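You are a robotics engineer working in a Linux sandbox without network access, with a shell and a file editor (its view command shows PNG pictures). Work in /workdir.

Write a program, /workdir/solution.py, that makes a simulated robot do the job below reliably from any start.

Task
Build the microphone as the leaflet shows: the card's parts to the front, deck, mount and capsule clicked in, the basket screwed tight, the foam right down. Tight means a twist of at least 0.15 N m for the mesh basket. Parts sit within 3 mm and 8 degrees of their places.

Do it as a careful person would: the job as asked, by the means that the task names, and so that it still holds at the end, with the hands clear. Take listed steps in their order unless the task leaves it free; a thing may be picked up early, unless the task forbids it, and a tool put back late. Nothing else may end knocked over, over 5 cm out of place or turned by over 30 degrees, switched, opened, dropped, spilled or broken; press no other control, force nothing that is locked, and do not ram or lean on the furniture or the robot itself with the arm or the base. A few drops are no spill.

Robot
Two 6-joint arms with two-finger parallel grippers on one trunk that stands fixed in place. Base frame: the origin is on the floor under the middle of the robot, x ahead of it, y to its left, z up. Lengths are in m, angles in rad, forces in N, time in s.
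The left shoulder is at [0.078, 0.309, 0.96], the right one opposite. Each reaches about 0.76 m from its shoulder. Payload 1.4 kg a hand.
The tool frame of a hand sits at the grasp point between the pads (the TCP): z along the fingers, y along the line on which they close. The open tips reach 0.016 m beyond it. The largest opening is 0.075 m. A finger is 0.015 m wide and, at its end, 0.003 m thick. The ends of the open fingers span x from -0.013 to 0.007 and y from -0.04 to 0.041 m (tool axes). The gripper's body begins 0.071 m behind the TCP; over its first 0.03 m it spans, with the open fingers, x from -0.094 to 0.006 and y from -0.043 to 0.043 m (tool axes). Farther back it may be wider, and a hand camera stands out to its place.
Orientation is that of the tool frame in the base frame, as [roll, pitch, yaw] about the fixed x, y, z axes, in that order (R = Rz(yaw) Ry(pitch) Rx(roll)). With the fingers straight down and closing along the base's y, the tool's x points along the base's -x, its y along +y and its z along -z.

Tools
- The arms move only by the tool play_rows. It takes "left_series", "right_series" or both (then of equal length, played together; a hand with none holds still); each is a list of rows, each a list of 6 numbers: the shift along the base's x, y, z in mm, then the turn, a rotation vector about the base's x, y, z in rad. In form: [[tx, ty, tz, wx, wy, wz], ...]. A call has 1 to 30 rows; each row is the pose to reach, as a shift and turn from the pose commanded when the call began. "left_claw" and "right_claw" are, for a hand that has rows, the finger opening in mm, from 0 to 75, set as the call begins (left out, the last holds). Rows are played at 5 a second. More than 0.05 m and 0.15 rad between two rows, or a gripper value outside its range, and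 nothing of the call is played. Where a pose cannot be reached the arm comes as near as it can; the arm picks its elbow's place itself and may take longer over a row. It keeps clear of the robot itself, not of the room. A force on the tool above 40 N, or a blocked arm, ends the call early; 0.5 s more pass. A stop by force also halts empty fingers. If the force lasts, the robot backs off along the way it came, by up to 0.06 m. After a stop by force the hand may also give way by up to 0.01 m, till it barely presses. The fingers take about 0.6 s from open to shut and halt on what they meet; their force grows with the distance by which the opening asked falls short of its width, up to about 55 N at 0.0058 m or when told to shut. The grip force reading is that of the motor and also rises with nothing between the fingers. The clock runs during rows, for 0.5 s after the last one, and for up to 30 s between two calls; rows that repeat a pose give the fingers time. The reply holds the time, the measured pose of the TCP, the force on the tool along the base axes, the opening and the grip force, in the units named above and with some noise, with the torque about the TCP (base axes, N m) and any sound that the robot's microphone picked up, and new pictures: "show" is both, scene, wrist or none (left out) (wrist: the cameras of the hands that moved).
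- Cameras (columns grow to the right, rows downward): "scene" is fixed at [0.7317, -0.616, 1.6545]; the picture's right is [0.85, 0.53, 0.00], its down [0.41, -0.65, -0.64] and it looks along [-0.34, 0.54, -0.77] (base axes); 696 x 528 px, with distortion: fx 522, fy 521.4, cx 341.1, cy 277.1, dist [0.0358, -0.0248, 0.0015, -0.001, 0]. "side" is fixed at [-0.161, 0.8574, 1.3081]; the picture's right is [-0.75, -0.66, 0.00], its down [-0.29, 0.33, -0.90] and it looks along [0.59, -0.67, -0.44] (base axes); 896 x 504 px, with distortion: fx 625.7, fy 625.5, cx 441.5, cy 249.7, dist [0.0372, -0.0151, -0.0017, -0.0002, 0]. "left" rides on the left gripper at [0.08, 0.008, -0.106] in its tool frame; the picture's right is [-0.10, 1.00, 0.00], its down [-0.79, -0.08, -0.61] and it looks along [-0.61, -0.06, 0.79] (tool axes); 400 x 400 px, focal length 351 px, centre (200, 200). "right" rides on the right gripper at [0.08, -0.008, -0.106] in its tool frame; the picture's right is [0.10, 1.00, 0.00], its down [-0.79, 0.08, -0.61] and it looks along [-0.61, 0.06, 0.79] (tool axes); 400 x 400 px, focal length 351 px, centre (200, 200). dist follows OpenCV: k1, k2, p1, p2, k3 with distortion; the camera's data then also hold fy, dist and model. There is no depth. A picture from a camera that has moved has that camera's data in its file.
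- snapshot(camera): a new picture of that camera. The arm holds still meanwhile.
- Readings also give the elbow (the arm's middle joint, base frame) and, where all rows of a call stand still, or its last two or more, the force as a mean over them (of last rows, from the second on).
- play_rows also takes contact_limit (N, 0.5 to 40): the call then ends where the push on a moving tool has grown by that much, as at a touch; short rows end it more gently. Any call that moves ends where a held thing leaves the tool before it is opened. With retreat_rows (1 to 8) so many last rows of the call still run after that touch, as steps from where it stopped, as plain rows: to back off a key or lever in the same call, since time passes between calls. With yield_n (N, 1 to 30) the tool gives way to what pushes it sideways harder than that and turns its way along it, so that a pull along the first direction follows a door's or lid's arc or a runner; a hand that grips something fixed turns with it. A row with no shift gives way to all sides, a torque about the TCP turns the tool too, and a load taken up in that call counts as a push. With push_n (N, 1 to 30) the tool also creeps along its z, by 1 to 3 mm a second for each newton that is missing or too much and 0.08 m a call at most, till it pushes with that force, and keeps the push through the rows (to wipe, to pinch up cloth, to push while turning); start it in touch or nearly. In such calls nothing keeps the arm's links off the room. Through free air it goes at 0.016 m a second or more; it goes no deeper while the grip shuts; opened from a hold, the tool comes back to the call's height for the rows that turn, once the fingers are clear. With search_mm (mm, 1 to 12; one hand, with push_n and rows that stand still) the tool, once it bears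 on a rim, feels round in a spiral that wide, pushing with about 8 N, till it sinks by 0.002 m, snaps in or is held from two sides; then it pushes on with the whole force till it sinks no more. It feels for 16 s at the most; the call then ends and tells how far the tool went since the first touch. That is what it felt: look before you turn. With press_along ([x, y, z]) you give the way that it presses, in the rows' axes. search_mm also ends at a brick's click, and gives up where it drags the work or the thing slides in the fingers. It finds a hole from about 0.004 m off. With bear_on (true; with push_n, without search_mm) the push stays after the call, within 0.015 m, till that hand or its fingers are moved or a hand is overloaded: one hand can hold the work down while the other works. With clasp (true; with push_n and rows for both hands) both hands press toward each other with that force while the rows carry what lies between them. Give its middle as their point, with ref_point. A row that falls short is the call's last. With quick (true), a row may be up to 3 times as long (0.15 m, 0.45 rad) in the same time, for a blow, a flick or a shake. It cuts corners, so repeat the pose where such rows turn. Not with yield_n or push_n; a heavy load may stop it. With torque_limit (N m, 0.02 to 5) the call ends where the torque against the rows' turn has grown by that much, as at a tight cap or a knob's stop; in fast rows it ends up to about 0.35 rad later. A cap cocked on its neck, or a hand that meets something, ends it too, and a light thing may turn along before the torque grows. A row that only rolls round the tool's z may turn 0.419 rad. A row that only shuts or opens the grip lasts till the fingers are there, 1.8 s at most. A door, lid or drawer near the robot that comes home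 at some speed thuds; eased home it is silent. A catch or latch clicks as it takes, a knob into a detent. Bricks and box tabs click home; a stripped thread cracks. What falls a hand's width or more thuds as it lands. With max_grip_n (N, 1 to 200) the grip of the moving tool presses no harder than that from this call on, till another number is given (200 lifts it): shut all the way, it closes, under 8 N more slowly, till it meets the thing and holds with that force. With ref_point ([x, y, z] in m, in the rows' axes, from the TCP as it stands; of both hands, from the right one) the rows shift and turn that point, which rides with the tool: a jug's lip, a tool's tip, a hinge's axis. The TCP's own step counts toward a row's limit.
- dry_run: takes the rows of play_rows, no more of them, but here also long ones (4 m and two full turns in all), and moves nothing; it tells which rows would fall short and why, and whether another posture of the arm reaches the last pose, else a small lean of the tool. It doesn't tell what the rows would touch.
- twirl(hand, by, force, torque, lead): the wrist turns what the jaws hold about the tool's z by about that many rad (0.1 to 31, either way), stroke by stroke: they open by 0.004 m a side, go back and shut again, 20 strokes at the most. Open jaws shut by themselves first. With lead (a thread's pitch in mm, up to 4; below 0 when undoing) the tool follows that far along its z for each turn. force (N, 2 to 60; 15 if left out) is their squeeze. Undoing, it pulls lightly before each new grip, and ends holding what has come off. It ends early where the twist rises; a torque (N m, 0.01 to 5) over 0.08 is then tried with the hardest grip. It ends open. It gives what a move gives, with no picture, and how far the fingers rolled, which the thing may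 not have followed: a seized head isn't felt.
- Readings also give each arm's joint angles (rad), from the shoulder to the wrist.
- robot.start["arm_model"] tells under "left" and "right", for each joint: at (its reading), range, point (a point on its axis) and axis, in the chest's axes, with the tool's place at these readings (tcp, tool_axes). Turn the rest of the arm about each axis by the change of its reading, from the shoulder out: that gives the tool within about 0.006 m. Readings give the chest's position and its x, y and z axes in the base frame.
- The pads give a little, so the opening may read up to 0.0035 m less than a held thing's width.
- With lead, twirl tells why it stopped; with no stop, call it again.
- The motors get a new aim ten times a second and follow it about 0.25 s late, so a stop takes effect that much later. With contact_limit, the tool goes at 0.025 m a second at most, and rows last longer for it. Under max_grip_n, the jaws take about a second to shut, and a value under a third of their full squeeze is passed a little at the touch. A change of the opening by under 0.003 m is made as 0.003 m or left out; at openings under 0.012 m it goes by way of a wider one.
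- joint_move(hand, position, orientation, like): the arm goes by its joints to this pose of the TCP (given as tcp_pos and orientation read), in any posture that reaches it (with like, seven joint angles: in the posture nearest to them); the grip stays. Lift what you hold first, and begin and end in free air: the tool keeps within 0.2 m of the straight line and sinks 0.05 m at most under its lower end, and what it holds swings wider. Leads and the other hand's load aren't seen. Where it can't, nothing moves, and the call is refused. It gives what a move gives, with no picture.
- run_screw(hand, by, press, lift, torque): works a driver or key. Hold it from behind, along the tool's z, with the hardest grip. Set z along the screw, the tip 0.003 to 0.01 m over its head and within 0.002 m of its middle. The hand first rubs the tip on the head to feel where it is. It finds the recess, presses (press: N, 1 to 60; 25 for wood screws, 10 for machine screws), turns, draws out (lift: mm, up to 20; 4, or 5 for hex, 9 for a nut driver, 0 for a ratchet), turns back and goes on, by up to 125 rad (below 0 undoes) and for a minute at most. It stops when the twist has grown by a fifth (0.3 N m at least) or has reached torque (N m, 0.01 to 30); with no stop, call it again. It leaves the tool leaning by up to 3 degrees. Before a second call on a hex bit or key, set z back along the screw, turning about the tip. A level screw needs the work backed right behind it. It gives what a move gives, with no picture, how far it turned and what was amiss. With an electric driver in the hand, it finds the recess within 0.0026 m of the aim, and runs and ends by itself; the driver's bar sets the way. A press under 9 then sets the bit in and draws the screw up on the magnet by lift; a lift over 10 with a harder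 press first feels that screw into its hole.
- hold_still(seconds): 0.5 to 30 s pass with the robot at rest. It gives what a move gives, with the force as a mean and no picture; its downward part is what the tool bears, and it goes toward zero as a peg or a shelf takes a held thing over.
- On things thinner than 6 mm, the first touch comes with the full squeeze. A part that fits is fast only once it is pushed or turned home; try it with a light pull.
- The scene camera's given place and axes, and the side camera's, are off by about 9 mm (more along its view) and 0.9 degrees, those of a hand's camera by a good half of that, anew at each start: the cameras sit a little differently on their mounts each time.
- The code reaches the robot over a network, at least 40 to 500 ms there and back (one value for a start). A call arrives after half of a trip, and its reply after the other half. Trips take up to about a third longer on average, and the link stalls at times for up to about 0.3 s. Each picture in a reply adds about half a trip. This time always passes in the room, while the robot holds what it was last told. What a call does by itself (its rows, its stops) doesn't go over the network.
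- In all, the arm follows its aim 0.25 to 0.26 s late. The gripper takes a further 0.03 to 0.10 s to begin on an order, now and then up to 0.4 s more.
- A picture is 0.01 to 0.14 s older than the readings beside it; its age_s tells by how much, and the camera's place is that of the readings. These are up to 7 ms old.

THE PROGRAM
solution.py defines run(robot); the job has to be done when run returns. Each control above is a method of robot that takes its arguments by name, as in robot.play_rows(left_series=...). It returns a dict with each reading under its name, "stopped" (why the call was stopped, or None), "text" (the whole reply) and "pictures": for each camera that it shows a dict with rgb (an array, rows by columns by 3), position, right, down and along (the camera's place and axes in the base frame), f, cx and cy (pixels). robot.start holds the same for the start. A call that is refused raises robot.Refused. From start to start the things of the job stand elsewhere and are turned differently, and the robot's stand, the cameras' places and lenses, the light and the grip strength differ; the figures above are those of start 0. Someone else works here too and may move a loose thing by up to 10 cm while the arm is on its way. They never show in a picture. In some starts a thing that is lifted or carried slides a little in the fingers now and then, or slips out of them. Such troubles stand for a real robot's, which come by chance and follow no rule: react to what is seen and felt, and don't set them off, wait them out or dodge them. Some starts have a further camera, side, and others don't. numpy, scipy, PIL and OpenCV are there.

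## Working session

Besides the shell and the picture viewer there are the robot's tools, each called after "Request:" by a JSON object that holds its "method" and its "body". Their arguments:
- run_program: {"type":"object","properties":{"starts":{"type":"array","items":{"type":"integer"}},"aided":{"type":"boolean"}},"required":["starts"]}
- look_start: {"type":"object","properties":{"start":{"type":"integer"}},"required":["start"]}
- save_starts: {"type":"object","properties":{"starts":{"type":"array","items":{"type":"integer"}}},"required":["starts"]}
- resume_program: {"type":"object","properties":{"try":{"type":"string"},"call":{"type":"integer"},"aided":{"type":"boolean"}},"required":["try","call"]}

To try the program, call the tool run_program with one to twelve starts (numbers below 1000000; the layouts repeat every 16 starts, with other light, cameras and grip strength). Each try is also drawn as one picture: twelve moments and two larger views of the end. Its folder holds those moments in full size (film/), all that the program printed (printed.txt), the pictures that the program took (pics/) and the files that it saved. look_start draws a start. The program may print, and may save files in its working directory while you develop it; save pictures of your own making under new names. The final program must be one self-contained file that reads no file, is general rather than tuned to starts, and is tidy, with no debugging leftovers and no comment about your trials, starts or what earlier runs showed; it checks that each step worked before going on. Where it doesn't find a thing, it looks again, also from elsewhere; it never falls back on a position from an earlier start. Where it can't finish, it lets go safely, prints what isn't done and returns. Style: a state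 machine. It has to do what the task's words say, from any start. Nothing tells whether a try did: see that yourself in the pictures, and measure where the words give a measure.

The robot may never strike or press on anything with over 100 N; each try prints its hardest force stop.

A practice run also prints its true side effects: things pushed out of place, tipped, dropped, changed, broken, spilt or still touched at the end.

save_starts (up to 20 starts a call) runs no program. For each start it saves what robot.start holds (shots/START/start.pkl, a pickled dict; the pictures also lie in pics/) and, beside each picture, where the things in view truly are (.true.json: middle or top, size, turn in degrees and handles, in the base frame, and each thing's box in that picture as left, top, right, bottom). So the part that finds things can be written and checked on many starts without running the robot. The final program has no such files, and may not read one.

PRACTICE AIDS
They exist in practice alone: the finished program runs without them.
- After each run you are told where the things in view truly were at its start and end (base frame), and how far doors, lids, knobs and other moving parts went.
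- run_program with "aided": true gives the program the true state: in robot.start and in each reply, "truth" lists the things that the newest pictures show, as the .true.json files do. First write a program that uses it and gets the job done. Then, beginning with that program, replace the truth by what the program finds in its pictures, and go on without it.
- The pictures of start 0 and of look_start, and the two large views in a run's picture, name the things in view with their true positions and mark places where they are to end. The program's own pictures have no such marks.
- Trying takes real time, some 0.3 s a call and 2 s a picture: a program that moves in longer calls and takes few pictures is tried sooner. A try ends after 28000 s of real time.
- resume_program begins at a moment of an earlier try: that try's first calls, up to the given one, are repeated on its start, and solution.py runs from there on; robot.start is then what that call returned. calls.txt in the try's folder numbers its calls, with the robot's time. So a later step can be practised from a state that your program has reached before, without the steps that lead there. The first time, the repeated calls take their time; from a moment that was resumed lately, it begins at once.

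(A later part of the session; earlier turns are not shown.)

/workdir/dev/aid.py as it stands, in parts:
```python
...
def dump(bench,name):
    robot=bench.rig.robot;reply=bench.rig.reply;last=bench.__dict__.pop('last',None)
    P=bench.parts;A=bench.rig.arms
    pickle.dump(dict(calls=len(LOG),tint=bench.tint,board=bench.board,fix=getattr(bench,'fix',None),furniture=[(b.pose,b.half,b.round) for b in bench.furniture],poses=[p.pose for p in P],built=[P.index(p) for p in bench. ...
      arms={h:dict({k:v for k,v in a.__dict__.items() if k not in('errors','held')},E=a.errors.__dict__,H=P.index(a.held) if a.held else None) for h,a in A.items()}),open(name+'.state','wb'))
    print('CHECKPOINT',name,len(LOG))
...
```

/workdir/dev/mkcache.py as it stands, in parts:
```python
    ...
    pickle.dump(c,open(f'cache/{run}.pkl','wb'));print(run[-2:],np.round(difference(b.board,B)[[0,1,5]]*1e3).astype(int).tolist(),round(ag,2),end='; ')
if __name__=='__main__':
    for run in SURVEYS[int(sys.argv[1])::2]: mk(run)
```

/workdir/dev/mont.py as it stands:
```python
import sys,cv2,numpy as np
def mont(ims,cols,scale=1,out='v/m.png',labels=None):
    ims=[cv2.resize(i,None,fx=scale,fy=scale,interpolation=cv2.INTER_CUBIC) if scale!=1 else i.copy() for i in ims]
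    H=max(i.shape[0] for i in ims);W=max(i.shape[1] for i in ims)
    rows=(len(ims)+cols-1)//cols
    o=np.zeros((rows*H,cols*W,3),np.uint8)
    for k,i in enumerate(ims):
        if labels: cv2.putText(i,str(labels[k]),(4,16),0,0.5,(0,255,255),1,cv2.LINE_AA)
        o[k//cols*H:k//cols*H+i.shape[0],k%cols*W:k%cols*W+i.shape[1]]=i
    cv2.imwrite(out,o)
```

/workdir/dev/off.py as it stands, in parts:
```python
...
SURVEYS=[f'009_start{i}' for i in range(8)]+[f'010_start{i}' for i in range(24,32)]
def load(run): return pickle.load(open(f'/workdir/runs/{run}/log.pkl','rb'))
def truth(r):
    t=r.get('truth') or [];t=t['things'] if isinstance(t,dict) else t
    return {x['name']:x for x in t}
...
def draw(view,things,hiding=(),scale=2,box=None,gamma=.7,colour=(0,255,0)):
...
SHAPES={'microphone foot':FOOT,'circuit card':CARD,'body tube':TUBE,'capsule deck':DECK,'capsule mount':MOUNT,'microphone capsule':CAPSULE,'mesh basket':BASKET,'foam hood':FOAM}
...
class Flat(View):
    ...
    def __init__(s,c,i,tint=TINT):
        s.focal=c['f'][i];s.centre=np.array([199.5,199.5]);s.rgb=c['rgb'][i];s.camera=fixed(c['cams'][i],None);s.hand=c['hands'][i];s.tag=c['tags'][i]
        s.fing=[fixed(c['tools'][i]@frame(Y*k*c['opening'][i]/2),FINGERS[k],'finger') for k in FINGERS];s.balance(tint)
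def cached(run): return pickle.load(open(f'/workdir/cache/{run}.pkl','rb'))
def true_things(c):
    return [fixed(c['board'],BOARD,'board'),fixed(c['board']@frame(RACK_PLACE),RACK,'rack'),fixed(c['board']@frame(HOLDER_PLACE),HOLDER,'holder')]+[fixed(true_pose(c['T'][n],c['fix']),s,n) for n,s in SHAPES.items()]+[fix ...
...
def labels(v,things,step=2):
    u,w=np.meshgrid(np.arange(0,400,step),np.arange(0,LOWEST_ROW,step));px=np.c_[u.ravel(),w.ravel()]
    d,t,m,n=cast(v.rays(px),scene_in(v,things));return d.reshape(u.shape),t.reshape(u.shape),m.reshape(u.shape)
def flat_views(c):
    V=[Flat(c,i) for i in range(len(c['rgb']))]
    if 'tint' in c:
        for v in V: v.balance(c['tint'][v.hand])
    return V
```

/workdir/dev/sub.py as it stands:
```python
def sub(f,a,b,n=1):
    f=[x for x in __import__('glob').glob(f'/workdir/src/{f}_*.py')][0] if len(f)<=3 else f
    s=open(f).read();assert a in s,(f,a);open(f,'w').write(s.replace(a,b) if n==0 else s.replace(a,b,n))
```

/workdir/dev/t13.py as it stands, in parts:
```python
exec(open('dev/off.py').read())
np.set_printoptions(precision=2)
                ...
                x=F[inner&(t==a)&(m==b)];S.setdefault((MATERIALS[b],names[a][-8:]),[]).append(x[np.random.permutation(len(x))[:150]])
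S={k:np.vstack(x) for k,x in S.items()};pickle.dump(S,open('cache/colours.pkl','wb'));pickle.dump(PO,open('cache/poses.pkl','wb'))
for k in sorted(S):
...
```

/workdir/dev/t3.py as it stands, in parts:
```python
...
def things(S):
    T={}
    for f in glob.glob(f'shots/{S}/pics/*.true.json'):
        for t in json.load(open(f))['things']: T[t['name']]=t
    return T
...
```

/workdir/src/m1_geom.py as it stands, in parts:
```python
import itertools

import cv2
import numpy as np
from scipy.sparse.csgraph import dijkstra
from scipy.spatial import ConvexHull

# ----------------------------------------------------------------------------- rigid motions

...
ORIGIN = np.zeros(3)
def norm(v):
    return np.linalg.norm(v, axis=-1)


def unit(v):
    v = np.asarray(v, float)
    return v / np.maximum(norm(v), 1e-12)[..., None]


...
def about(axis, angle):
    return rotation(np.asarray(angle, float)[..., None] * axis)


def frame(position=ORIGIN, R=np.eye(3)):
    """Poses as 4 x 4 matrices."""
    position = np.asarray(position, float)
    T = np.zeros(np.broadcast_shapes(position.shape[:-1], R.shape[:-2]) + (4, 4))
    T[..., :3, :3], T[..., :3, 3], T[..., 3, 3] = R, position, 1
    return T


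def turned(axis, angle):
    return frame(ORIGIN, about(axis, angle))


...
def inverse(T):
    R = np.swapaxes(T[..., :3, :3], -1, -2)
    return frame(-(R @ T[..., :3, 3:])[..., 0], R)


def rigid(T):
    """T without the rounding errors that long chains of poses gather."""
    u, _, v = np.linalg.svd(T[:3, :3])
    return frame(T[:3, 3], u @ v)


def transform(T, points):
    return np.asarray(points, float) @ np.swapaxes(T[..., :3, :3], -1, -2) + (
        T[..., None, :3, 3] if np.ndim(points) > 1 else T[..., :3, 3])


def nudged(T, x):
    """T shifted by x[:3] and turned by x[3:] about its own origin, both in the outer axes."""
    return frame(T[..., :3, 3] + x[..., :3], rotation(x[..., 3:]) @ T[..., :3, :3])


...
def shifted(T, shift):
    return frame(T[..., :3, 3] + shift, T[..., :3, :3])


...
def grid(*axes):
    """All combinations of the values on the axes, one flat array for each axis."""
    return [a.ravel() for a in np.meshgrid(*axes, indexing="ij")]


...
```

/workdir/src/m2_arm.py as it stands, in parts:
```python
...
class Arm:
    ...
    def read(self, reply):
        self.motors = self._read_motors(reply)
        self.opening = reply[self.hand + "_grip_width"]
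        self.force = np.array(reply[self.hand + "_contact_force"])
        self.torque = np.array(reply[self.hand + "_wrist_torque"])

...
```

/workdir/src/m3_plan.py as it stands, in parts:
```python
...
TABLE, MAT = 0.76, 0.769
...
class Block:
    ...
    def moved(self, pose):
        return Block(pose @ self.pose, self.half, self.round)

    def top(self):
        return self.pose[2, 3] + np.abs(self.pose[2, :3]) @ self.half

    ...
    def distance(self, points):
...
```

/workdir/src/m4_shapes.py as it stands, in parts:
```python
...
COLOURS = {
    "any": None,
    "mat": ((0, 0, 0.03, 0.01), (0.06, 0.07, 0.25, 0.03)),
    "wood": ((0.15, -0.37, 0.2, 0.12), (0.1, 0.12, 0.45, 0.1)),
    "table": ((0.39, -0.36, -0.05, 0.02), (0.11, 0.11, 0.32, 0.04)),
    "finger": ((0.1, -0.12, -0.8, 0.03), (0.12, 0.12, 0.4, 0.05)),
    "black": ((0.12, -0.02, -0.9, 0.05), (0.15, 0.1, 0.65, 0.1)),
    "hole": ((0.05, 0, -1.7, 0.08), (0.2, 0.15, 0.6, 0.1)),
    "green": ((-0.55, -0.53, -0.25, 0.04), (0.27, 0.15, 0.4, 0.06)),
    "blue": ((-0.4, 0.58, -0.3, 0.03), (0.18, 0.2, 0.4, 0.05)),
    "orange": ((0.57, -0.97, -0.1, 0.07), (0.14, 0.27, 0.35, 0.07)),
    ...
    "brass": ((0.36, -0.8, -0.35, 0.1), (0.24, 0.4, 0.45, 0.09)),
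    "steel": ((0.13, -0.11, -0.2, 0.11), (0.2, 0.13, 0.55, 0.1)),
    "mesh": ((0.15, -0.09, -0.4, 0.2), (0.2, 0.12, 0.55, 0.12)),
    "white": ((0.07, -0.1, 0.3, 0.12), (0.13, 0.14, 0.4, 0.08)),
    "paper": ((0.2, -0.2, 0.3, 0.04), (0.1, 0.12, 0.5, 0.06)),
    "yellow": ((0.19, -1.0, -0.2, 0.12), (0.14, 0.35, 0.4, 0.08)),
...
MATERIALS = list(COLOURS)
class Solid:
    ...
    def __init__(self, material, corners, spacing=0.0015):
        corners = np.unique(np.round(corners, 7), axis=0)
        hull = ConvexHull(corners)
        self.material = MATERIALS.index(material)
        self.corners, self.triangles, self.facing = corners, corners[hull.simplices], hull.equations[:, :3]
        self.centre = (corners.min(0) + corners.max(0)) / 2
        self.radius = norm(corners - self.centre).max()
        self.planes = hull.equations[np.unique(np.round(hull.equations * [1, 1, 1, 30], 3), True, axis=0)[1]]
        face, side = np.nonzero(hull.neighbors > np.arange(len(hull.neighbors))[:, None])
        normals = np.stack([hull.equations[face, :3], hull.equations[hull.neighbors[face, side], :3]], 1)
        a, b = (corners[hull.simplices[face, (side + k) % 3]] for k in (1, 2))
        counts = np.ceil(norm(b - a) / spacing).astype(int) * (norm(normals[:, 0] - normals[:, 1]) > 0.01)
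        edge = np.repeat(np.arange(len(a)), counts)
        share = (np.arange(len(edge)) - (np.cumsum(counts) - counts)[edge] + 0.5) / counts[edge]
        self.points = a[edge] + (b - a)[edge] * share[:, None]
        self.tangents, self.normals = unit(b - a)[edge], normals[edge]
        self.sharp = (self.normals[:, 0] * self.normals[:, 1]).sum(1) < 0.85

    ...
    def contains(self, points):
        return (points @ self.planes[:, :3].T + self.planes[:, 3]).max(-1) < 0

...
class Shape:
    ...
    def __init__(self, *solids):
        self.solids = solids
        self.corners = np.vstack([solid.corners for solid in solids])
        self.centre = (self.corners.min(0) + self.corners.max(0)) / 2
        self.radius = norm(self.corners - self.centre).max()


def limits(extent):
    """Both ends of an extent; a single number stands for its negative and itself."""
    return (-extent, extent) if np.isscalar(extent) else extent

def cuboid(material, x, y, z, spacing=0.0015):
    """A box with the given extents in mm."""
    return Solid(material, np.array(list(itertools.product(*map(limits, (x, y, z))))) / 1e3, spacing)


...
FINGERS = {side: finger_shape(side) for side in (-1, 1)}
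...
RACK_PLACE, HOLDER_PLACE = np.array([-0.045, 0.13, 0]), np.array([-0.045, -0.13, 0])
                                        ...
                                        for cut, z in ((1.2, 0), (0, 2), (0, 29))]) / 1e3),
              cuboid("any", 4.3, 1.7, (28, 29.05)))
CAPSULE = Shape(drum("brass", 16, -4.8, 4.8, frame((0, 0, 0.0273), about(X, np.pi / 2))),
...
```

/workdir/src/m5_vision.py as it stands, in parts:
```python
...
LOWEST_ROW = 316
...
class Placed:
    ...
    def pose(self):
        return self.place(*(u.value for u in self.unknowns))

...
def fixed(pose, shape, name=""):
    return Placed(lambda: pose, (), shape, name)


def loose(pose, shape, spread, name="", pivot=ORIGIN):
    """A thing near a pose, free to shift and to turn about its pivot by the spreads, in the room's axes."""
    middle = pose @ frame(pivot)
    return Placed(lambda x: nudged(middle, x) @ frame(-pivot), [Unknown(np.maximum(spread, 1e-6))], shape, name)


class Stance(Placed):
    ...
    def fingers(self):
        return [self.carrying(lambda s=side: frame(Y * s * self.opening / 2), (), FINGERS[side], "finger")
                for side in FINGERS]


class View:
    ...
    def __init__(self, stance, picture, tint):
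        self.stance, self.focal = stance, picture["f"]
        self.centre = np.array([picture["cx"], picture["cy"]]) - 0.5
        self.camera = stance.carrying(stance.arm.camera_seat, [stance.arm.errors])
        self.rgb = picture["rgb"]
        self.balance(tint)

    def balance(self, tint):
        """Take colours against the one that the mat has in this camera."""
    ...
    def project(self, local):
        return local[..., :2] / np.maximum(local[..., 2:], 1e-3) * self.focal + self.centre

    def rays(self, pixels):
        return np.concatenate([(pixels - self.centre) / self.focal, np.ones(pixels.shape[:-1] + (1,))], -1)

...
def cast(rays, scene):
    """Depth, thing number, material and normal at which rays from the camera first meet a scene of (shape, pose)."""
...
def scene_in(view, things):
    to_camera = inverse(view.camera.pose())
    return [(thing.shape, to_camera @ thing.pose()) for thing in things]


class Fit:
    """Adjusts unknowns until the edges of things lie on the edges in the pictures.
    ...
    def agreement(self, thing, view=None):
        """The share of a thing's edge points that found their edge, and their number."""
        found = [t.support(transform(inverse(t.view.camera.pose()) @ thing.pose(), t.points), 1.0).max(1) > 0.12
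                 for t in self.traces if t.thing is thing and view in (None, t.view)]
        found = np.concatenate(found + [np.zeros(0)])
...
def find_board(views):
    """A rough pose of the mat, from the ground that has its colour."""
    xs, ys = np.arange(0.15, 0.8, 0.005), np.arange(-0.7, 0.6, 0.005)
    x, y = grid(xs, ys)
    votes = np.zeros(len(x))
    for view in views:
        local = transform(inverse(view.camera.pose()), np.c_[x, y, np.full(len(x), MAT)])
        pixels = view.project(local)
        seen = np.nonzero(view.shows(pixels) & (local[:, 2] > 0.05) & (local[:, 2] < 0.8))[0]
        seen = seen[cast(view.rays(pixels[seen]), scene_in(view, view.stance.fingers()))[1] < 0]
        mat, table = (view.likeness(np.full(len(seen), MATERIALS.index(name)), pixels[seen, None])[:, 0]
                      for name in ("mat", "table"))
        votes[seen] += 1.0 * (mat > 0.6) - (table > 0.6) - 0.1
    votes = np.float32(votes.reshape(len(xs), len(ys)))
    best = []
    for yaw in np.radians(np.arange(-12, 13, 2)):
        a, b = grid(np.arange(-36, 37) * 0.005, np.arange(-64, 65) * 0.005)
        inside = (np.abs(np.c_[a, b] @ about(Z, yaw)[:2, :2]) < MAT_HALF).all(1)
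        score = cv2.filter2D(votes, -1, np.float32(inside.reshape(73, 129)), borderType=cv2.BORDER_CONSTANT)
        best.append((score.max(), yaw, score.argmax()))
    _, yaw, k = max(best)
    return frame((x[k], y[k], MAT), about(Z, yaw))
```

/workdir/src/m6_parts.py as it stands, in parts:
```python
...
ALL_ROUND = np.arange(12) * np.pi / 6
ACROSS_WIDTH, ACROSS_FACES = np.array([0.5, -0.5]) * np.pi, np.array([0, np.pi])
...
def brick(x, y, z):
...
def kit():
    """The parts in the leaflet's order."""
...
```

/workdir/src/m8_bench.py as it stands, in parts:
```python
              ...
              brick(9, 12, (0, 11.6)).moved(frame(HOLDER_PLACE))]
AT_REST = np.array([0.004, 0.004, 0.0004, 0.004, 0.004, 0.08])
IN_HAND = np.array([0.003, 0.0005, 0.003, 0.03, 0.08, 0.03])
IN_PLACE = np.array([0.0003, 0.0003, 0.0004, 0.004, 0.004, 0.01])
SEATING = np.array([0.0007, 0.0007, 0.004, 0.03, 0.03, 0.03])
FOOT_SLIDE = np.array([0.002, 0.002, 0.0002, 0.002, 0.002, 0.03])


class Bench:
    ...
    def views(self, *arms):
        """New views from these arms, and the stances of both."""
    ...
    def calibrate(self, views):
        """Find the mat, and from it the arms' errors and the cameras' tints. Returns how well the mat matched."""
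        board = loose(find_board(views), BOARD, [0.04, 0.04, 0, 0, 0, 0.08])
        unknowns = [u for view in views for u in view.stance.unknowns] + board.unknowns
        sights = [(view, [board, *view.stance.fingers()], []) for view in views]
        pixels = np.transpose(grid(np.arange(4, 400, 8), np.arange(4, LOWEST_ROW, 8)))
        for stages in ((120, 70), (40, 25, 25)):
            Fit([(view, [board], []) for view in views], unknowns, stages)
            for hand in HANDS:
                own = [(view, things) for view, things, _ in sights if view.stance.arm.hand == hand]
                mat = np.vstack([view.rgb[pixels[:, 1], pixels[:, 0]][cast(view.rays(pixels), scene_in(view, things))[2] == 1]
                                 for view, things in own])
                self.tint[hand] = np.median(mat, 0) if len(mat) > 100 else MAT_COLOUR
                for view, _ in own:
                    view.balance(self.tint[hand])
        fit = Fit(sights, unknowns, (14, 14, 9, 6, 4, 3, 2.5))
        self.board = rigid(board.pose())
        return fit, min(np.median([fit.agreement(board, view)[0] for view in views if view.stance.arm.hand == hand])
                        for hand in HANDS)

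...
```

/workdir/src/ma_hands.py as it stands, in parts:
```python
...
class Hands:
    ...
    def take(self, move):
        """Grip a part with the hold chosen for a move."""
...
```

```bash
cd /workdir && cat > src/m7_find.py <<'E'


# ----------------------------------------------------------------------------- finding things

COLOUR_LOW, COLOUR_STEP = np.array([-1.5, -1.9, -2.7, 0]), np.array([0.1, 0.1, 0.3, 0.06])
COLOUR_BINS = (34, 32, 14, 7)
COARSE_PIXELS = np.stack(np.meshgrid(np.arange(0, 400, 2), np.arange(0, LOWEST_ROW, 2)), -1)
SIGHT_LINES = unit(np.array([v for v in itertools.product(range(-2, 3), repeat=3) if np.abs(v).max() == 2]))


@functools.cache
def surface(shape, count=400):
    """Evenly spread points on a shape with their normals and materials, the sight lines open to them, and its area."""
    triangles, normals = (np.vstack([getattr(solid, name) for solid in shape.solids]) for name in ("triangles", "facing"))
    materials = np.concatenate([np.full(len(solid.facing), solid.material) for solid in shape.solids])
    areas = np.cumsum(norm(np.cross(triangles[:, 1] - triangles[:, 0], triangles[:, 2] - triangles[:, 0])) / 2)
    which, a, b = Halton(3, seed=0).random(3 * count).T
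    which = np.searchsorted(areas, which * areas[-1])
    points = np.einsum("kn,nkj->nj", [1 - np.sqrt(a), np.sqrt(a) * b, np.sqrt(a) * (1 - b)], triangles[which])
    bare = ~np.any([solid.contains(points + normals[which] * 1e-5) for solid in shape.solids], 0)
    points, which = points[bare][:count], which[bare][:count]
    eyes = shape.centre + SIGHT_LINES * 10 * shape.radius
    open_ = [(cast(points - eye, [(shape, frame(-eye))])[0] > 0.999) | (((eye - points) * normals[which]).sum(1) < 0)
             for eye in eyes]
    return np.float32(points), np.float32(normals[which]), materials[which], np.array(open_), areas[-1] * bare.mean()


def colour_density(colours, material):
    middle, spread = np.float32(COLOURS[MATERIALS[material]])
    return 0.036 / spread.prod() * (1 + (((colours - middle) / spread) ** 2).sum(-1) / 5) ** -4.5


class Evidence:
    """How much likelier some views get when a shape is added to the things that are already placed."""

    def __init__(self, views, things):
        self.views = views
        self.eyes = np.array([view.camera.pose() for view in views])
        colours = np.array([view.colours[:LOWEST_ROW] for view in views])
        cells = np.clip(((colours - COLOUR_LOW) / COLOUR_STEP).astype(int), 0, np.array(COLOUR_BINS) - 1)
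        cells = np.ravel_multi_index(np.moveaxis(cells, -1, 0), COLOUR_BINS)
        counts = np.bincount(cells.ravel(), minlength=np.prod(COLOUR_BINS)).reshape(COLOUR_BINS) / cells.size
        self.colours = colours
        self.common = np.float32(gaussian_filter(counts, 0.6).ravel() / COLOUR_STEP.prod() + 0.003)[cells]
        self.depth, self.usual = np.full(cells.shape, np.inf, np.float32), self.common.copy()
        self._odds = {}
        for k, view in enumerate(views):
            self._paint(k, [*things, *view.fingers])

    def _paint(self, k, things):
        view = self.views[k]
        depth, _, material, _ = cast(view.rays(COARSE_PIXELS.reshape(-1, 2)), scene_in(view, things))
        depth, material = (a.reshape(COARSE_PIXELS.shape[:2]).repeat(2, 0).repeat(2, 1) for a in (depth, material))
        front = depth < self.depth[k]
        self.depth[k][front], self.usual[k][front] = depth[front], self.common[k][front]
        for kind in set(np.unique(material[front])) - {0}:
            where = front & (material == kind)
            self.usual[k][where] = (self.common[k][where] + colour_density(self.colours[k][where], kind)) / 2

    def add(self, thing):
        for k in range(len(self.views)):
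            self._paint(k, [thing])
        self._odds = {}

    def odds(self, shape):
        """For each view and each of the shape's materials, the log odds of every pixel; and those materials."""
        if shape not in self._odds:
            kinds = np.unique([solid.material for solid in shape.solids])
            ratios = [colour_density(self.colours, kind) / self.usual if kind else np.ones_like(self.usual) for kind in kinds]
            self._odds = {shape: (np.log(np.clip(np.stack(ratios, 1), 0.1, 12)), kinds)}
        return self._odds[shape]

    def guess(self, shape, poses, count):
        """The log odds of a shape in each of many poses, reckoned from so many points of its surface."""
        points, normals, materials, open_, area = surface(shape)
        points, normals, count = points[:count], normals[:count], min(count, len(points))
        odds, kinds = self.odds(shape)
        layer = np.searchsorted(kinds, materials[:count]) * odds[0, 0].size
        total = np.zeros(len(poses))
        for k, view in enumerate(self.views):
            local = np.float32(inverse(self.eyes[k]) @ poses)
            middle = transform(local, shape.centre)
            rows = np.nonzero((np.abs(middle[:, :2]).max(1) < 0.57 * middle[:, 2] + shape.radius) & (middle[:, 2] > 0.03))[0]
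            local = local[rows]
            eye = inverse(local)[:, :3, 3]
            x, y, z = np.moveaxis(local[:, :3, :3] @ points.T + local[:, :3, 3:], 1, 0)
            z = np.maximum(z, 0.02)
            u, v = (np.rint(a / z * np.float32(view.focal) + np.float32(c)).astype(np.int32) for a, c in zip((x, y), view.centre))
            shown = (u >= 0) & (u < 400) & (v >= 0) & (v < LOWEST_ROW)
            pixel = (v * 400 + u) * shown
            shown &= open_[((eye - shape.centre) @ SIGHT_LINES.T).argmax(1), :count] & (z < self.depth[k].take(pixel) + 0.004)
            size = np.maximum(np.float32(eye) @ normals.T - (points * normals).sum(1), 0) / (z * z * z)
            total[rows] += (odds[k].take(pixel + layer) * size * shown).sum(1) * view.focal ** 2 * area / count
        return total

    def weigh(self, shape, pose):
        """The log odds of a shape in one pose, and the number of pixels that it shows with, for each view."""
        odds, kinds = self.odds(shape)
        result = np.zeros((len(self.views), 2))
        for k, view in enumerate(self.views):
            local = inverse(self.eyes[k]) @ pose
            corners = view.project(transform(local, shape.corners))
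            low, high = (np.clip(c, 0, (400, LOWEST_ROW)).astype(int) for c in (corners.min(0), corners.max(0) + 1))
            step = 1 + int(np.sqrt((high - low).prod()) / 70)
            u, v = grid(*(np.arange(a, b, step) for a, b in zip(low, high)))
            depth, _, material, _ = cast(view.rays(np.c_[u, v]), [(shape, local)])
            shown = depth < self.depth[k, v, u] + 0.004
            result[k] = np.array([odds[k, np.searchsorted(kinds, material[shown]), v[shown], u[shown]].sum(), shown.sum()]) * step ** 2
        return result.T

    def climb(self, shape, poses, spread, rounds, count, constrain=lambda poses: poses):
        """Improve each pose by ever smaller random nudges. Returns them, best first."""
        random = np.random.default_rng(0)
        for scale in np.geomspace(1, 0.2, rounds):
            nudges = random.normal(size=(12, len(poses), 6)) * spread * scale
            nudges[0] = 0
            trials = constrain(nudged(poses @ frame(shape.centre), nudges) @ frame(-shape.centre))
            scores = self.guess(shape, trials.reshape(-1, 4, 4), count).reshape(len(nudges), -1)
            poses = trials[scores.argmax(0), np.arange(len(poses))]
        return poses[np.argsort(-scores.max(0))]


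def distinct(poses, turns, pivot, apart, angle, count):
    """The first few poses that differ from each other by a shift of the pivot or by a turn."""
    chosen = []
    while len(poses) and len(chosen) < count:
        chosen.append(poses[0])
        alike = np.einsum("nij,tij->nt", poses[:, :3, :3], (poses[0] @ turns)[:, :3, :3]).max(1) >= 1 + 2 * np.cos(angle) - 1e-9
        poses = poses[~alike | (norm(transform(poses, pivot) - transform(poses[0], pivot)) > apart)]
    return np.array(chosen)


class Finder:
    """Finds where a part lies on the bench, from some views."""

    def __init__(self, views, things, shelves):
        self.views, self.things, self.shelves = views, list(things), shelves
        self.evidence = Evidence(views, things)

    def ground(self, points):
        """The height of what lies under these points."""
        height = np.full(points.shape[:-1], TABLE)
        for shelf in self.shelves:
            over = shelf.distance(points * [1, 1, 0] + Z * shelf.pose[2, 3]) < 0
            height[over] = np.maximum(height[over], shelf.top())
        return height

    def grounded(self, shape, poses):
        points = transform(poses, shape.outer)
        return shifted(poses, Z * (self.ground(points) - points[..., 2]).max(-1)[..., None])

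    def candidates(self, part, low, high):
        """Likely poses of a part whose middle lies between two corners on the ground."""
        shape, evidence = part.shape, self.evidence
        step = np.clip(shape.radius / 3.5, 0.006, 0.02)
        x, y = grid(*(np.arange(a, b + step, step) for a, b in zip(low, high)))
        places = np.c_[x, y, 0 * x]
        places = frame(places + Z * self.ground(places)[:, None])
        attitudes = distinct(np.vstack([turned(Z, ALL_ROUND) @ rest for rest in part.rests]), part.turns, ORIGIN, 0.001, 0.3, 99)
        poses = places[:, None] @ attitudes[np.random.default_rng(0).integers(len(attitudes), size=(len(x), 2))]
        poses = poses.reshape(-1, 4, 4)
        for count, keep in ((16, 1500), (64, 300)):
            poses = poses[np.argsort(-evidence.guess(shape, poses, count))[:keep]]
        peaks = transform(distinct(poses, part.turns, shape.centre, shape.radius, np.pi, 3), shape.centre)
        poses = (frame(peaks * [1, 1, 0])[:, None] @ attitudes).reshape(-1, 4, 4)
        ground = functools.partial(self.grounded, shape)
        poses = evidence.climb(shape, poses, [step, step, 0, 0, 0, 0.25], 6, 100, ground)
        level = distinct(poses, part.turns, shape.centre, 0.008, 0.4, 6)
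        leaning = evidence.climb(shape, np.vstack([level, level]), [0.004, 0.004, 0, 0.25, 0.25, 0.2], 14, 300, ground)
        return level, distinct(leaning, part.turns, shape.centre, 0.008, 0.4, 3)

    def refine(self, shape, pose, spread, stages=(7, 4, 2.5)):
        """The pose that fits the edges best, its log odds, its size in pixels and the share of edges that match."""
        shown = self.evidence.weigh(shape, pose)[1]
        thing = loose(pose, shape, spread, pivot=shape.centre)
        sights = [(self.views[k], [thing], [*self.things, *self.views[k].fingers]) for k in np.argsort(-shown)[:5] if shown[k]]
        fit = Fit(sights, thing.unknowns, stages)
        odds, size = self.evidence.weigh(shape, thing.pose()).sum(1)
        return Sighting(rigid(thing.pose()), odds, size, fit.agreement(thing)[0])

    def find(self, part, low, high, nests=()):
        level, leaning = self.candidates(part, low, high)
        options = [self.refine(part.shape, pose, AT_REST) for pose in level[:4]]
        options += [self.refine(part.shape, pose, IN_NEST) for pose in nests]
        best = max(options, key=Sighting.merit)
        tilted = max((self.refine(part.shape, pose, LEANING) for pose in leaning), key=Sighting.merit)
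        self.options = options + [tilted]
        askew = np.abs(tilted.pose[2, :3] - best.pose[2, :3]).max() > 0.07
        return tilted if askew and tilted.merit() > 1.04 * best.merit() else best

    def accept(self, shape, pose):
        self.things.append(fixed(pose, shape))
        self.evidence.add(self.things[-1])
E
python3 - <<'E'
exec(open('dev/sub.py').read())
sub('m1','import itertools\n','import functools\nimport itertools\nfrom typing import NamedTuple\n')
sub('m1','from scipy.sparse','from scipy.ndimage import gaussian_filter\nfrom scipy.sparse')
sub('m1','import ConvexHull\n','import ConvexHull\nfrom scipy.stats.qmc import Halton\n')
sub('m7','''class Finder:''','''class Sighting(NamedTuple):
    """A pose with its log odds, its size in pixels and the share of its edges that the pictures have."""
    pose: np.ndarray
    odds: float
    size: float
    agreement: float

    def merit(self):
        return self.odds + self.size * (self.agreement - 0.4)


class Finder:''')
sub('m7','''        """The pose that fits the edges best, its log odds, its size in pixels and the share of edges that match."""
''','''        """The sighting that fits the edges best, near a pose."""
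''')
sub('m7','''

@functools.cache''','''AT_REST = np.array([0.004, 0.004, 0.0004, 0.004, 0.004, 0.08])
IN_NEST = np.array([0.001, 0.001, 0.0005, 0.02, 0.02, 0.03])
LEANING = np.array([0.003, 0.003, 0.002, 0.08, 0.08, 0.08])


@functools.cache''')
sub('m8','''AT_REST = np.array([0.004, 0.004, 0.0004, 0.004, 0.004, 0.08])
''','')
sub('m4','''        self.radius = norm(self.corners - self.centre).max()


def limits''','''        self.radius = norm(self.corners - self.centre).max()
        self.outer = self.corners[ConvexHull(self.corners).vertices]
        self.outer = self.outer[::1 + len(self.outer) // 60]


def limits''')
sub('m5','''        self.rgb = picture["rgb"]
''','''        self.rgb, self.fingers = picture["rgb"], stance.fingers()
''')
sub('m8','[board, *view.stance.fingers()]','[board, *view.fingers]')
sub('m5','scene_in(view, view.stance.fingers())','scene_in(view, view.fingers)')
sub('dev/off.py',"for k in FINGERS];s.balance(tint)","for k in FINGERS];s.fingers=s.fing;s.balance(tint)")
sub('m4','''    "paper": ((0.2, -0.2, 0.3, 0.04), (0.1, 0.12, 0.5, 0.06)),''','''    "paper": ((0.02, -0.12, 0.4, 0.04), (0.09, 0.08, 0.4, 0.06)),
    "slot": ((0.8, -1.15, -0.55, 0.3), (0.2, 0.3, 0.35, 0.08)),''')
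sub('m4','cuboid("any", 4.3, 1.7, (28, 29.05))','cuboid("slot", 4.3, 1.7, (28, 29.05))')
sub('m4','''"mat": ((0, 0, 0.03, 0.01), (0.06, 0.07, 0.25, 0.03))''','''"mat": ((0, 0, 0.05, 0.01), (0.06, 0.07, 0.25, 0.03))''')
sub('m4','''"black": ((0.12, -0.02, -0.9, 0.05), (0.15, 0.1, 0.65, 0.1))''','''"black": ((0.1, 0.01, -0.7, 0.04), (0.12, 0.08, 0.45, 0.07))''')
sub('m4','''"hole": ((0.05, 0, -1.7, 0.08), (0.2, 0.15, 0.6, 0.1))''','''"hole": ((0.18, 0, -1.7, 0.22), (0.16, 0.1, 0.45, 0.12))''')
sub('m4','''"blue": ((-0.4, 0.58, -0.3, 0.03), (0.18, 0.2, 0.4, 0.05))''','''"blue": ((-0.44, 0.64, -0.27, 0.03), (0.2, 0.16, 0.38, 0.05))''')
sub('m4','''"steel": ((0.13, -0.11, -0.2, 0.11), (0.2, 0.13, 0.55, 0.1))''','''"steel": ((0.08, -0.07, -0.17, 0.12), (0.17, 0.11, 0.5, 0.09))''')
sub('m4','''"mesh": ((0.15, -0.09, -0.4, 0.2), (0.2, 0.12, 0.55, 0.12))''','''"mesh": ((0.09, -0.06, -0.38, 0.2), (0.18, 0.1, 0.5, 0.1))''')
sub('m4','''"white": ((0.07, -0.1, 0.3, 0.12), (0.13, 0.14, 0.4, 0.08))''','''"white": ((0, -0.1, 0.55, 0.18), (0.13, 0.1, 0.4, 0.09))''')
E
cat > dev/t31.py <<'E'
exec(open('dev/off.py').read())
PO=pickle.load(open('cache/poses.pkl','rb'));NAME=dict(zip(SHAPES.values(),SHAPES))
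def err(part,pose,true):
    d=norm(transform(pose,part.shape.centre)-transform(true,part.shape.centre))*1e3
    if len(part.turns)>2: a=np.degrees(np.arccos(np.clip((true@part.turns)[:,:3,2]@pose[:3,2],-1,1))).min()
    else: a=np.degrees(np.arccos(np.clip((np.einsum('ij,tij->t',pose[:3,:3],(true@part.turns)[:,:3,:3])-1)/2,-1,1))).min()
    return d,a
def detect(k,verbose=()):
    run=SURVEYS[k];c=cached(run);V=flat_views(c);th=true_things(c);B=c['board'];t=time.time()
    F=Finder(V,th[:3]+th[-1:],[brick(100,280,(-50,0)).moved(B)]);P={p.name:p for p in kit()};out=[]
    nests=dict(card=[B@frame(RACK_PLACE,about(Z,a)) for a in ACROSS_WIDTH],capsule=[B@frame(HOLDER_PLACE+Z*.0035,about(Z,np.pi/2))])
    for n in 'foam tube foot card basket mount deck capsule'.split():
        p=P[n];s=F.find(p,B[:2,3]-(.16,.42),B[:2,3]+(.13,.42),nests.get(n,()));true=PO[run][NAME[p.shape]];d,a=err(p,s.pose,true)
        out.append(f"{n[:4]}{'!!' if d>3 or a>6 else ''} {d:.0f},{a:.0f}({s.odds/s.size:.1f},{s.agreement:.2f})")
        if n in verbose:
            print(k,n,*[f"\n   {np.round(err(p,o.pose,true))} odds {o.odds:.0f} size {o.size:.0f} ag {o.agreement:.2f}" for o in F.options+[F.refine(p.shape,true,IN_NEST)]])
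        F.accept(p.shape,s.pose)
    print(k,' '.join(out),round(time.time()-t),flush=True)
if __name__=='__main__':
    for k in eval(sys.argv[1]): detect(k,sys.argv[2:])
E
export OMP_NUM_THREADS=1; python3 dev/t31.py "range(0,16,2)" & python3 dev/t31.py "range(1,16,2)"; wait
```

```text
0 foam 0,1(2.1,0.69) tube 1,1(1.8,0.88) foot 1,0(1.3,0.79) card 0,1(1.9,0.76) bask!! 6,91(1.1,0.72) moun 0,2(1.6,0.84) deck!! 0,12(1.3,0.85) caps 0,0(0.4,0.90) 14
1 foam 0,1(2.2,0.82) tube 0,0(1.7,0.92) foot 0,0(1.2,0.83) card 1,1(2.2,0.67) bask!! 1,90(1.2,0.85) moun 0,1(1.7,0.91) deck!! 0,8(1.2,0.82) caps 0,0(0.8,0.95) 19
2 foam 0,0(2.0,0.71) tube!! 3,2(1.8,0.95) foot 0,0(1.1,0.87) card 0,0(1.5,0.73) bask 0,0(1.7,0.96) moun 1,1(1.5,0.92) deck 0,2(1.0,0.85) caps 0,0(1.5,0.95) 11
3 foam 0,1(2.2,0.75) tube 0,0(1.4,0.94) foot 0,0(1.1,0.88) card 0,0(1.3,0.71) bask 0,0(1.5,0.97) moun!! 1,180(1.9,0.88) deck!! 0,24(1.3,0.88) caps 0,1(1.8,0.95) 12
4 foam 0,1(1.9,0.71) tube 0,0(1.3,0.86) foot 0,0(1.3,0.77) card 0,0(1.4,0.67) bask 0,0(1.6,0.98) moun 0,0(1.5,0.89) deck!! 0,18(1.3,0.85) caps 0,2(0.8,0.87) 12
5 foam 0,1(1.9,0.74) tube!! 2,19(1.7,0.86) foot 0,0(1.3,0.74) card 0,0(2.1,0.57) bask!! 1,178(1.5,0.79) moun!! 386,92(1.8,0.38) deck 0,4(1.0,0.81) caps 0,0(0.9,0.84) 11
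6 foam 0,0(2.2,0.77) tube 0,0(1.7,0.90) foot 0,1(0.9,0.79) card 1,0(1.2,0.69) bask 0,0(1.5,0.96) moun!! 377,95(2.0,0.33) deck!! 0,19(1.3,0.84) caps 0,0(1.0,0.87) 15
7 foam 0,1(2.1,0.76) tube 0,0(1.1,0.84) foot 0,0(1.4,0.80) card 0,0(1.7,0.85) bask!! 0,90(1.4,0.83) moun 0,0(1.9,0.83) deck!! 0,12(1.2,0.85) caps 0,0(1.1,0.95) 11
8 foam 1,0(2.0,0.78) tube!! 1,26(1.9,0.96) foot 0,0(1.5,0.81) card 0,0(1.4,0.81) bask 0,0(1.4,0.96) moun!! 374,113(1.9,0.19) deck 0,0(1.3,0.84) caps 0,1(0.8,0.84) 11
9 foam!! 1,9(2.1,0.78) tube 1,1(1.6,0.90) foot 0,0(1.4,0.84) card 0,0(2.2,0.83) bask!! 1,89(1.4,0.92) moun!! 1,179(1.8,0.85) deck!! 0,23(1.2,0.81) caps 0,0(1.2,0.91) 11
10 foam 0,0(2.2,0.81) tube 1,1(1.5,0.84) foot 0,0(1.1,0.79) card 0,0(1.8,0.83) bask 0,0(1.1,0.92) moun 0,1(1.3,0.86) deck 0,3(1.2,0.79) caps 0,0(0.7,0.86) 11
11 foam 0,1(1.9,0.78) tube 0,0(1.6,0.91) foot 0,0(1.2,0.85) card 0,0(2.3,0.92) bask 0,0(1.4,0.97) moun 0,2(1.7,0.90) deck!! 0,7(0.9,0.85) caps 0,0(0.7,0.93) 11
13 foam!! 1,31(2.2,0.77) tube 0,1(1.7,0.86) foot 0,1(1.3,0.79) card 0,1(2.0,0.78) bask 0,0(1.0,0.82) moun 0,1(1.6,0.84) deck!! 0,57(1.2,0.76) caps 0,0(1.0,0.92) 11
12 foam 0,1(2.2,0.77) tube 0,0(1.7,0.95) foot 0,1(1.4,0.90) card 0,0(2.2,0.89) bask!! 1,91(1.3,0.86) moun 0,0(1.9,0.89) deck 0,0(1.3,0.87) caps 0,0(0.8,0.94) 13
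15 foam 0,1(2.3,0.71) tube 0,1(1.4,0.91) foot 0,0(1.2,0.78) card 0,0(1.2,0.62) bask!! 7,92(1.1,0.62) moun!! 335,41(1.7,0.32) deck 0,2(1.4,0.83) caps 0,1(0.9,0.92) 11
14 foam 0,1(2.1,0.75) tube 0,0(1.4,0.95) foot 0,0(1.1,0.87) card 0,0(2.3,0.84) bask!! 1,179(1.4,0.92) moun 0,0(1.9,0.97) deck 0,2(1.5,0.86) caps 0,0(1.6,0.86) 10
```

```bash
cd /workdir && python3 - <<'E'
s=open('dev/t31.py').read()
s=s.replace("        F.accept(p.shape,s.pose)\n","        FOUND[n]=s.pose;F.accept(p.shape,s.pose)\n").replace("out=[]\n","out=[];FOUND={}\n").replace("    print(k,' '.join(out)","    pickle.dump(FOUND,open(f'cache/found{k}.pkl','wb'))\n    if QUIET: out=[o for o in out if '!!' in o]\n    print(k,' '.join(out)").replace("def detect","QUIET=os.environ.get('Q')\ndef detect")
open('dev/t31.py','w').write(s)
E
cat > dev/t32.py <<'E'
# crops of found parts: args like 0:basket
exec(open('dev/off.py').read())
P={p.name:p for p in kit()};ims=[];L=[];N=int(os.environ.get('N',2))
for a in sys.argv[1:]:
    k,n=a.split(':');k=int(k);c=cached(SURVEYS[k]);V=flat_views(c);F=pickle.load(open(f'cache/found{k}.pkl','rb'));t=fixed(F[n],P[n].shape)
    sz=[(labels(v,[t,*v.fing],4)[1]==0).sum() for v in V]
    for i in np.argsort(sz)[::-1][:N]:
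        v=V[i];l=transform(inverse(v.camera.pose())@F[n],t.shape.centre);h=int(t.shape.radius*1.15*v.focal/l[2])
        ims.append(cv2.resize(draw(v,[t],v.fing,4,(v.project(l),h)),(190,190),interpolation=cv2.INTER_AREA));L.append(a)
mont(ims,8,1,'v/a.png',L)
E
export OMP_NUM_THREADS=1 Q=1; python3 dev/t31.py "range(0,16,2)" >/dev/null & python3 dev/t31.py "range(1,16,2)" >/dev/null; wait; python3 dev/t32.py 0:basket 1:basket 5:basket 7:basket 9:basket 12:basket 14:basket 15:basket 3:mount 9:mount 13:foam 9:foam 8:tube 5:tube 13:deck 3:deck
```

```text
(no output)
```

View /workdir/v/a.png

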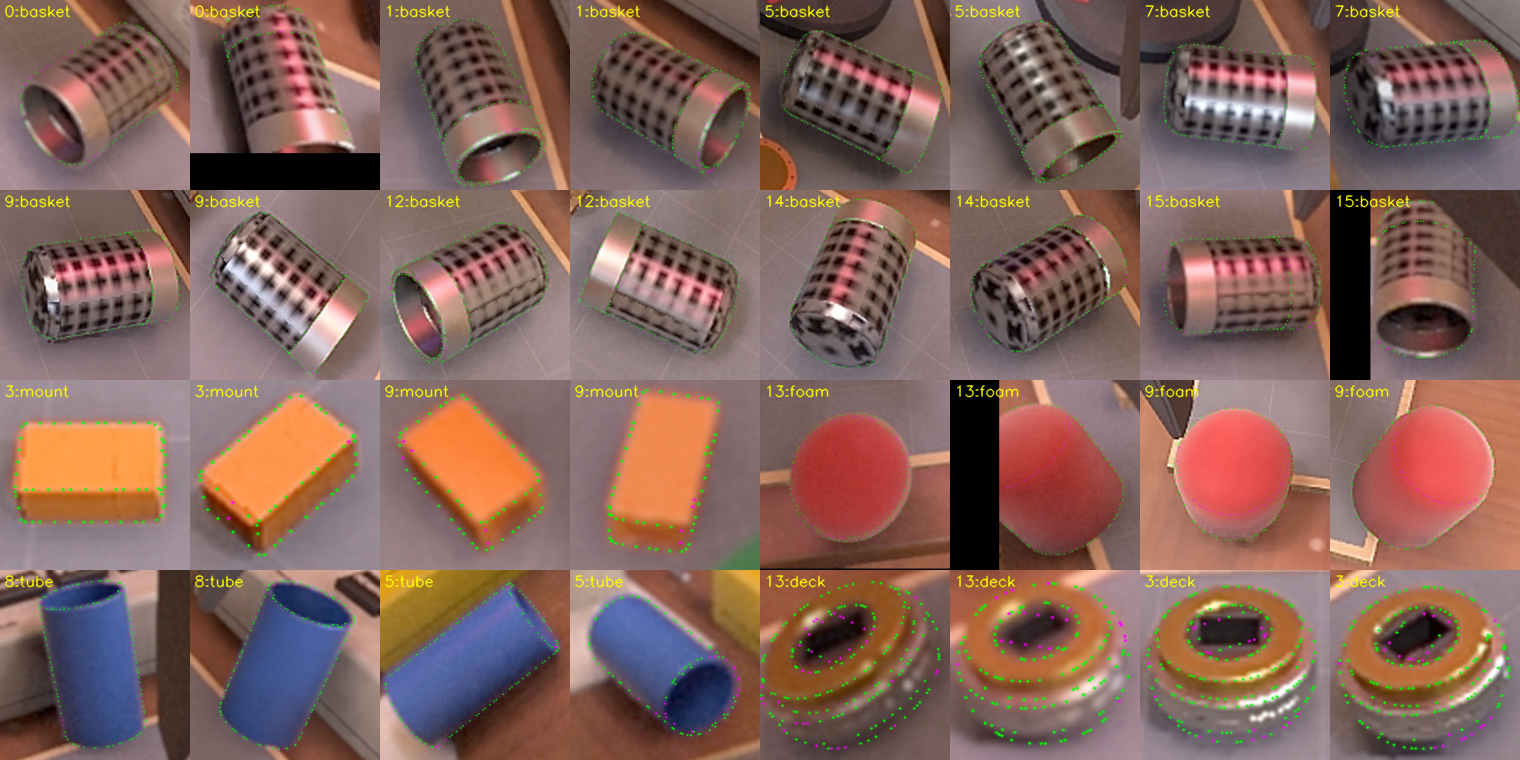

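```bash
cd /workdir && export OMP_NUM_THREADS=1 Q=1; python3 dev/t31.py "(0,)" basket & python3 dev/t31.py "(15,)" basket; wait; python3 dev/t32.py 5:mount 6:mount 8:mount 15:mount; cp v/a.png v/b.png
cat > dev/t33.py <<'E'
exec(open('dev/off.py').read())
ims=[]
for run in ('004_start3','004_start0'):
    d=load(run)
    for l in d['log']:
        if 'deck' in l['tag'] and l['reply'].get('pictures'):
            for h,p in l['reply']['pictures'].items():
                im=p['rgb'];v=cv2.GaussianBlur(im,(0,0),6).astype(float);t=truth(l['reply']).get('capsule deck')
                if not t: continue
                cam=frame(p['position'],np.array([p[n] for n in('right','down','along')]).T);lo=transform(inverse(cam),t['centre']);u,w=(lo[:2]/lo[2]*351+200).astype(int);hh=int(.036*351/lo[2])
                im=cv2.copyMakeBorder(im[...,::-1],*[400]*4,cv2.BORDER_CONSTANT)[w+400-hh:w+400+hh,u+400-hh:u+400+hh]
                ims.append(cv2.rotate(cv2.resize((255*(im/255.)**.6).astype(np.uint8),(380,380),interpolation=cv2.INTER_CUBIC),cv2.ROTATE_180))
print(len(ims));mont(ims[:4],4,1,'v/a.png')
a,b=cv2.imread('v/a.png'),cv2.imread('v/b.png');cv2.imwrite('v/a.png',np.vstack([a[:,:1520],b]))
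E
python3 dev/t33.py
```

```text
15 basket 
   [ 7. 92.] odds 25352 size 22838 ag 0.62 
   [ 1. 97.] odds 23172 size 22671 ag 0.55 
   [10. 58.] odds 19198 size 21870 ag 0.49 
   [ 7. 55.] odds 16951 size 20928 ag 0.40 
   [ 7. 84.] odds 24767 size 22772 ag 0.69 
   [0. 1.] odds 11499 size 20892 ag 0.40
15 bask!! 7,92(1.1,0.62) moun!! 335,41(1.7,0.32) 10
0 basket 
   [ 6. 91.] odds 23160 size 21707 ag 0.72 
   [  3. 105.] odds 20103 size 21516 ag 0.54 
   [15. 90.] odds 16369 size 21531 ag 0.56 
   [ 11. 113.] odds 15671 size 21456 ag 0.41 
   [ 6. 89.] odds 22997 size 21591 ag 0.70 
   [1. 2.] odds 5937 size 20846 ag 0.39
0 bask!! 6,91(1.1,0.72) deck!! 0,12(1.3,0.85) 11
4
```

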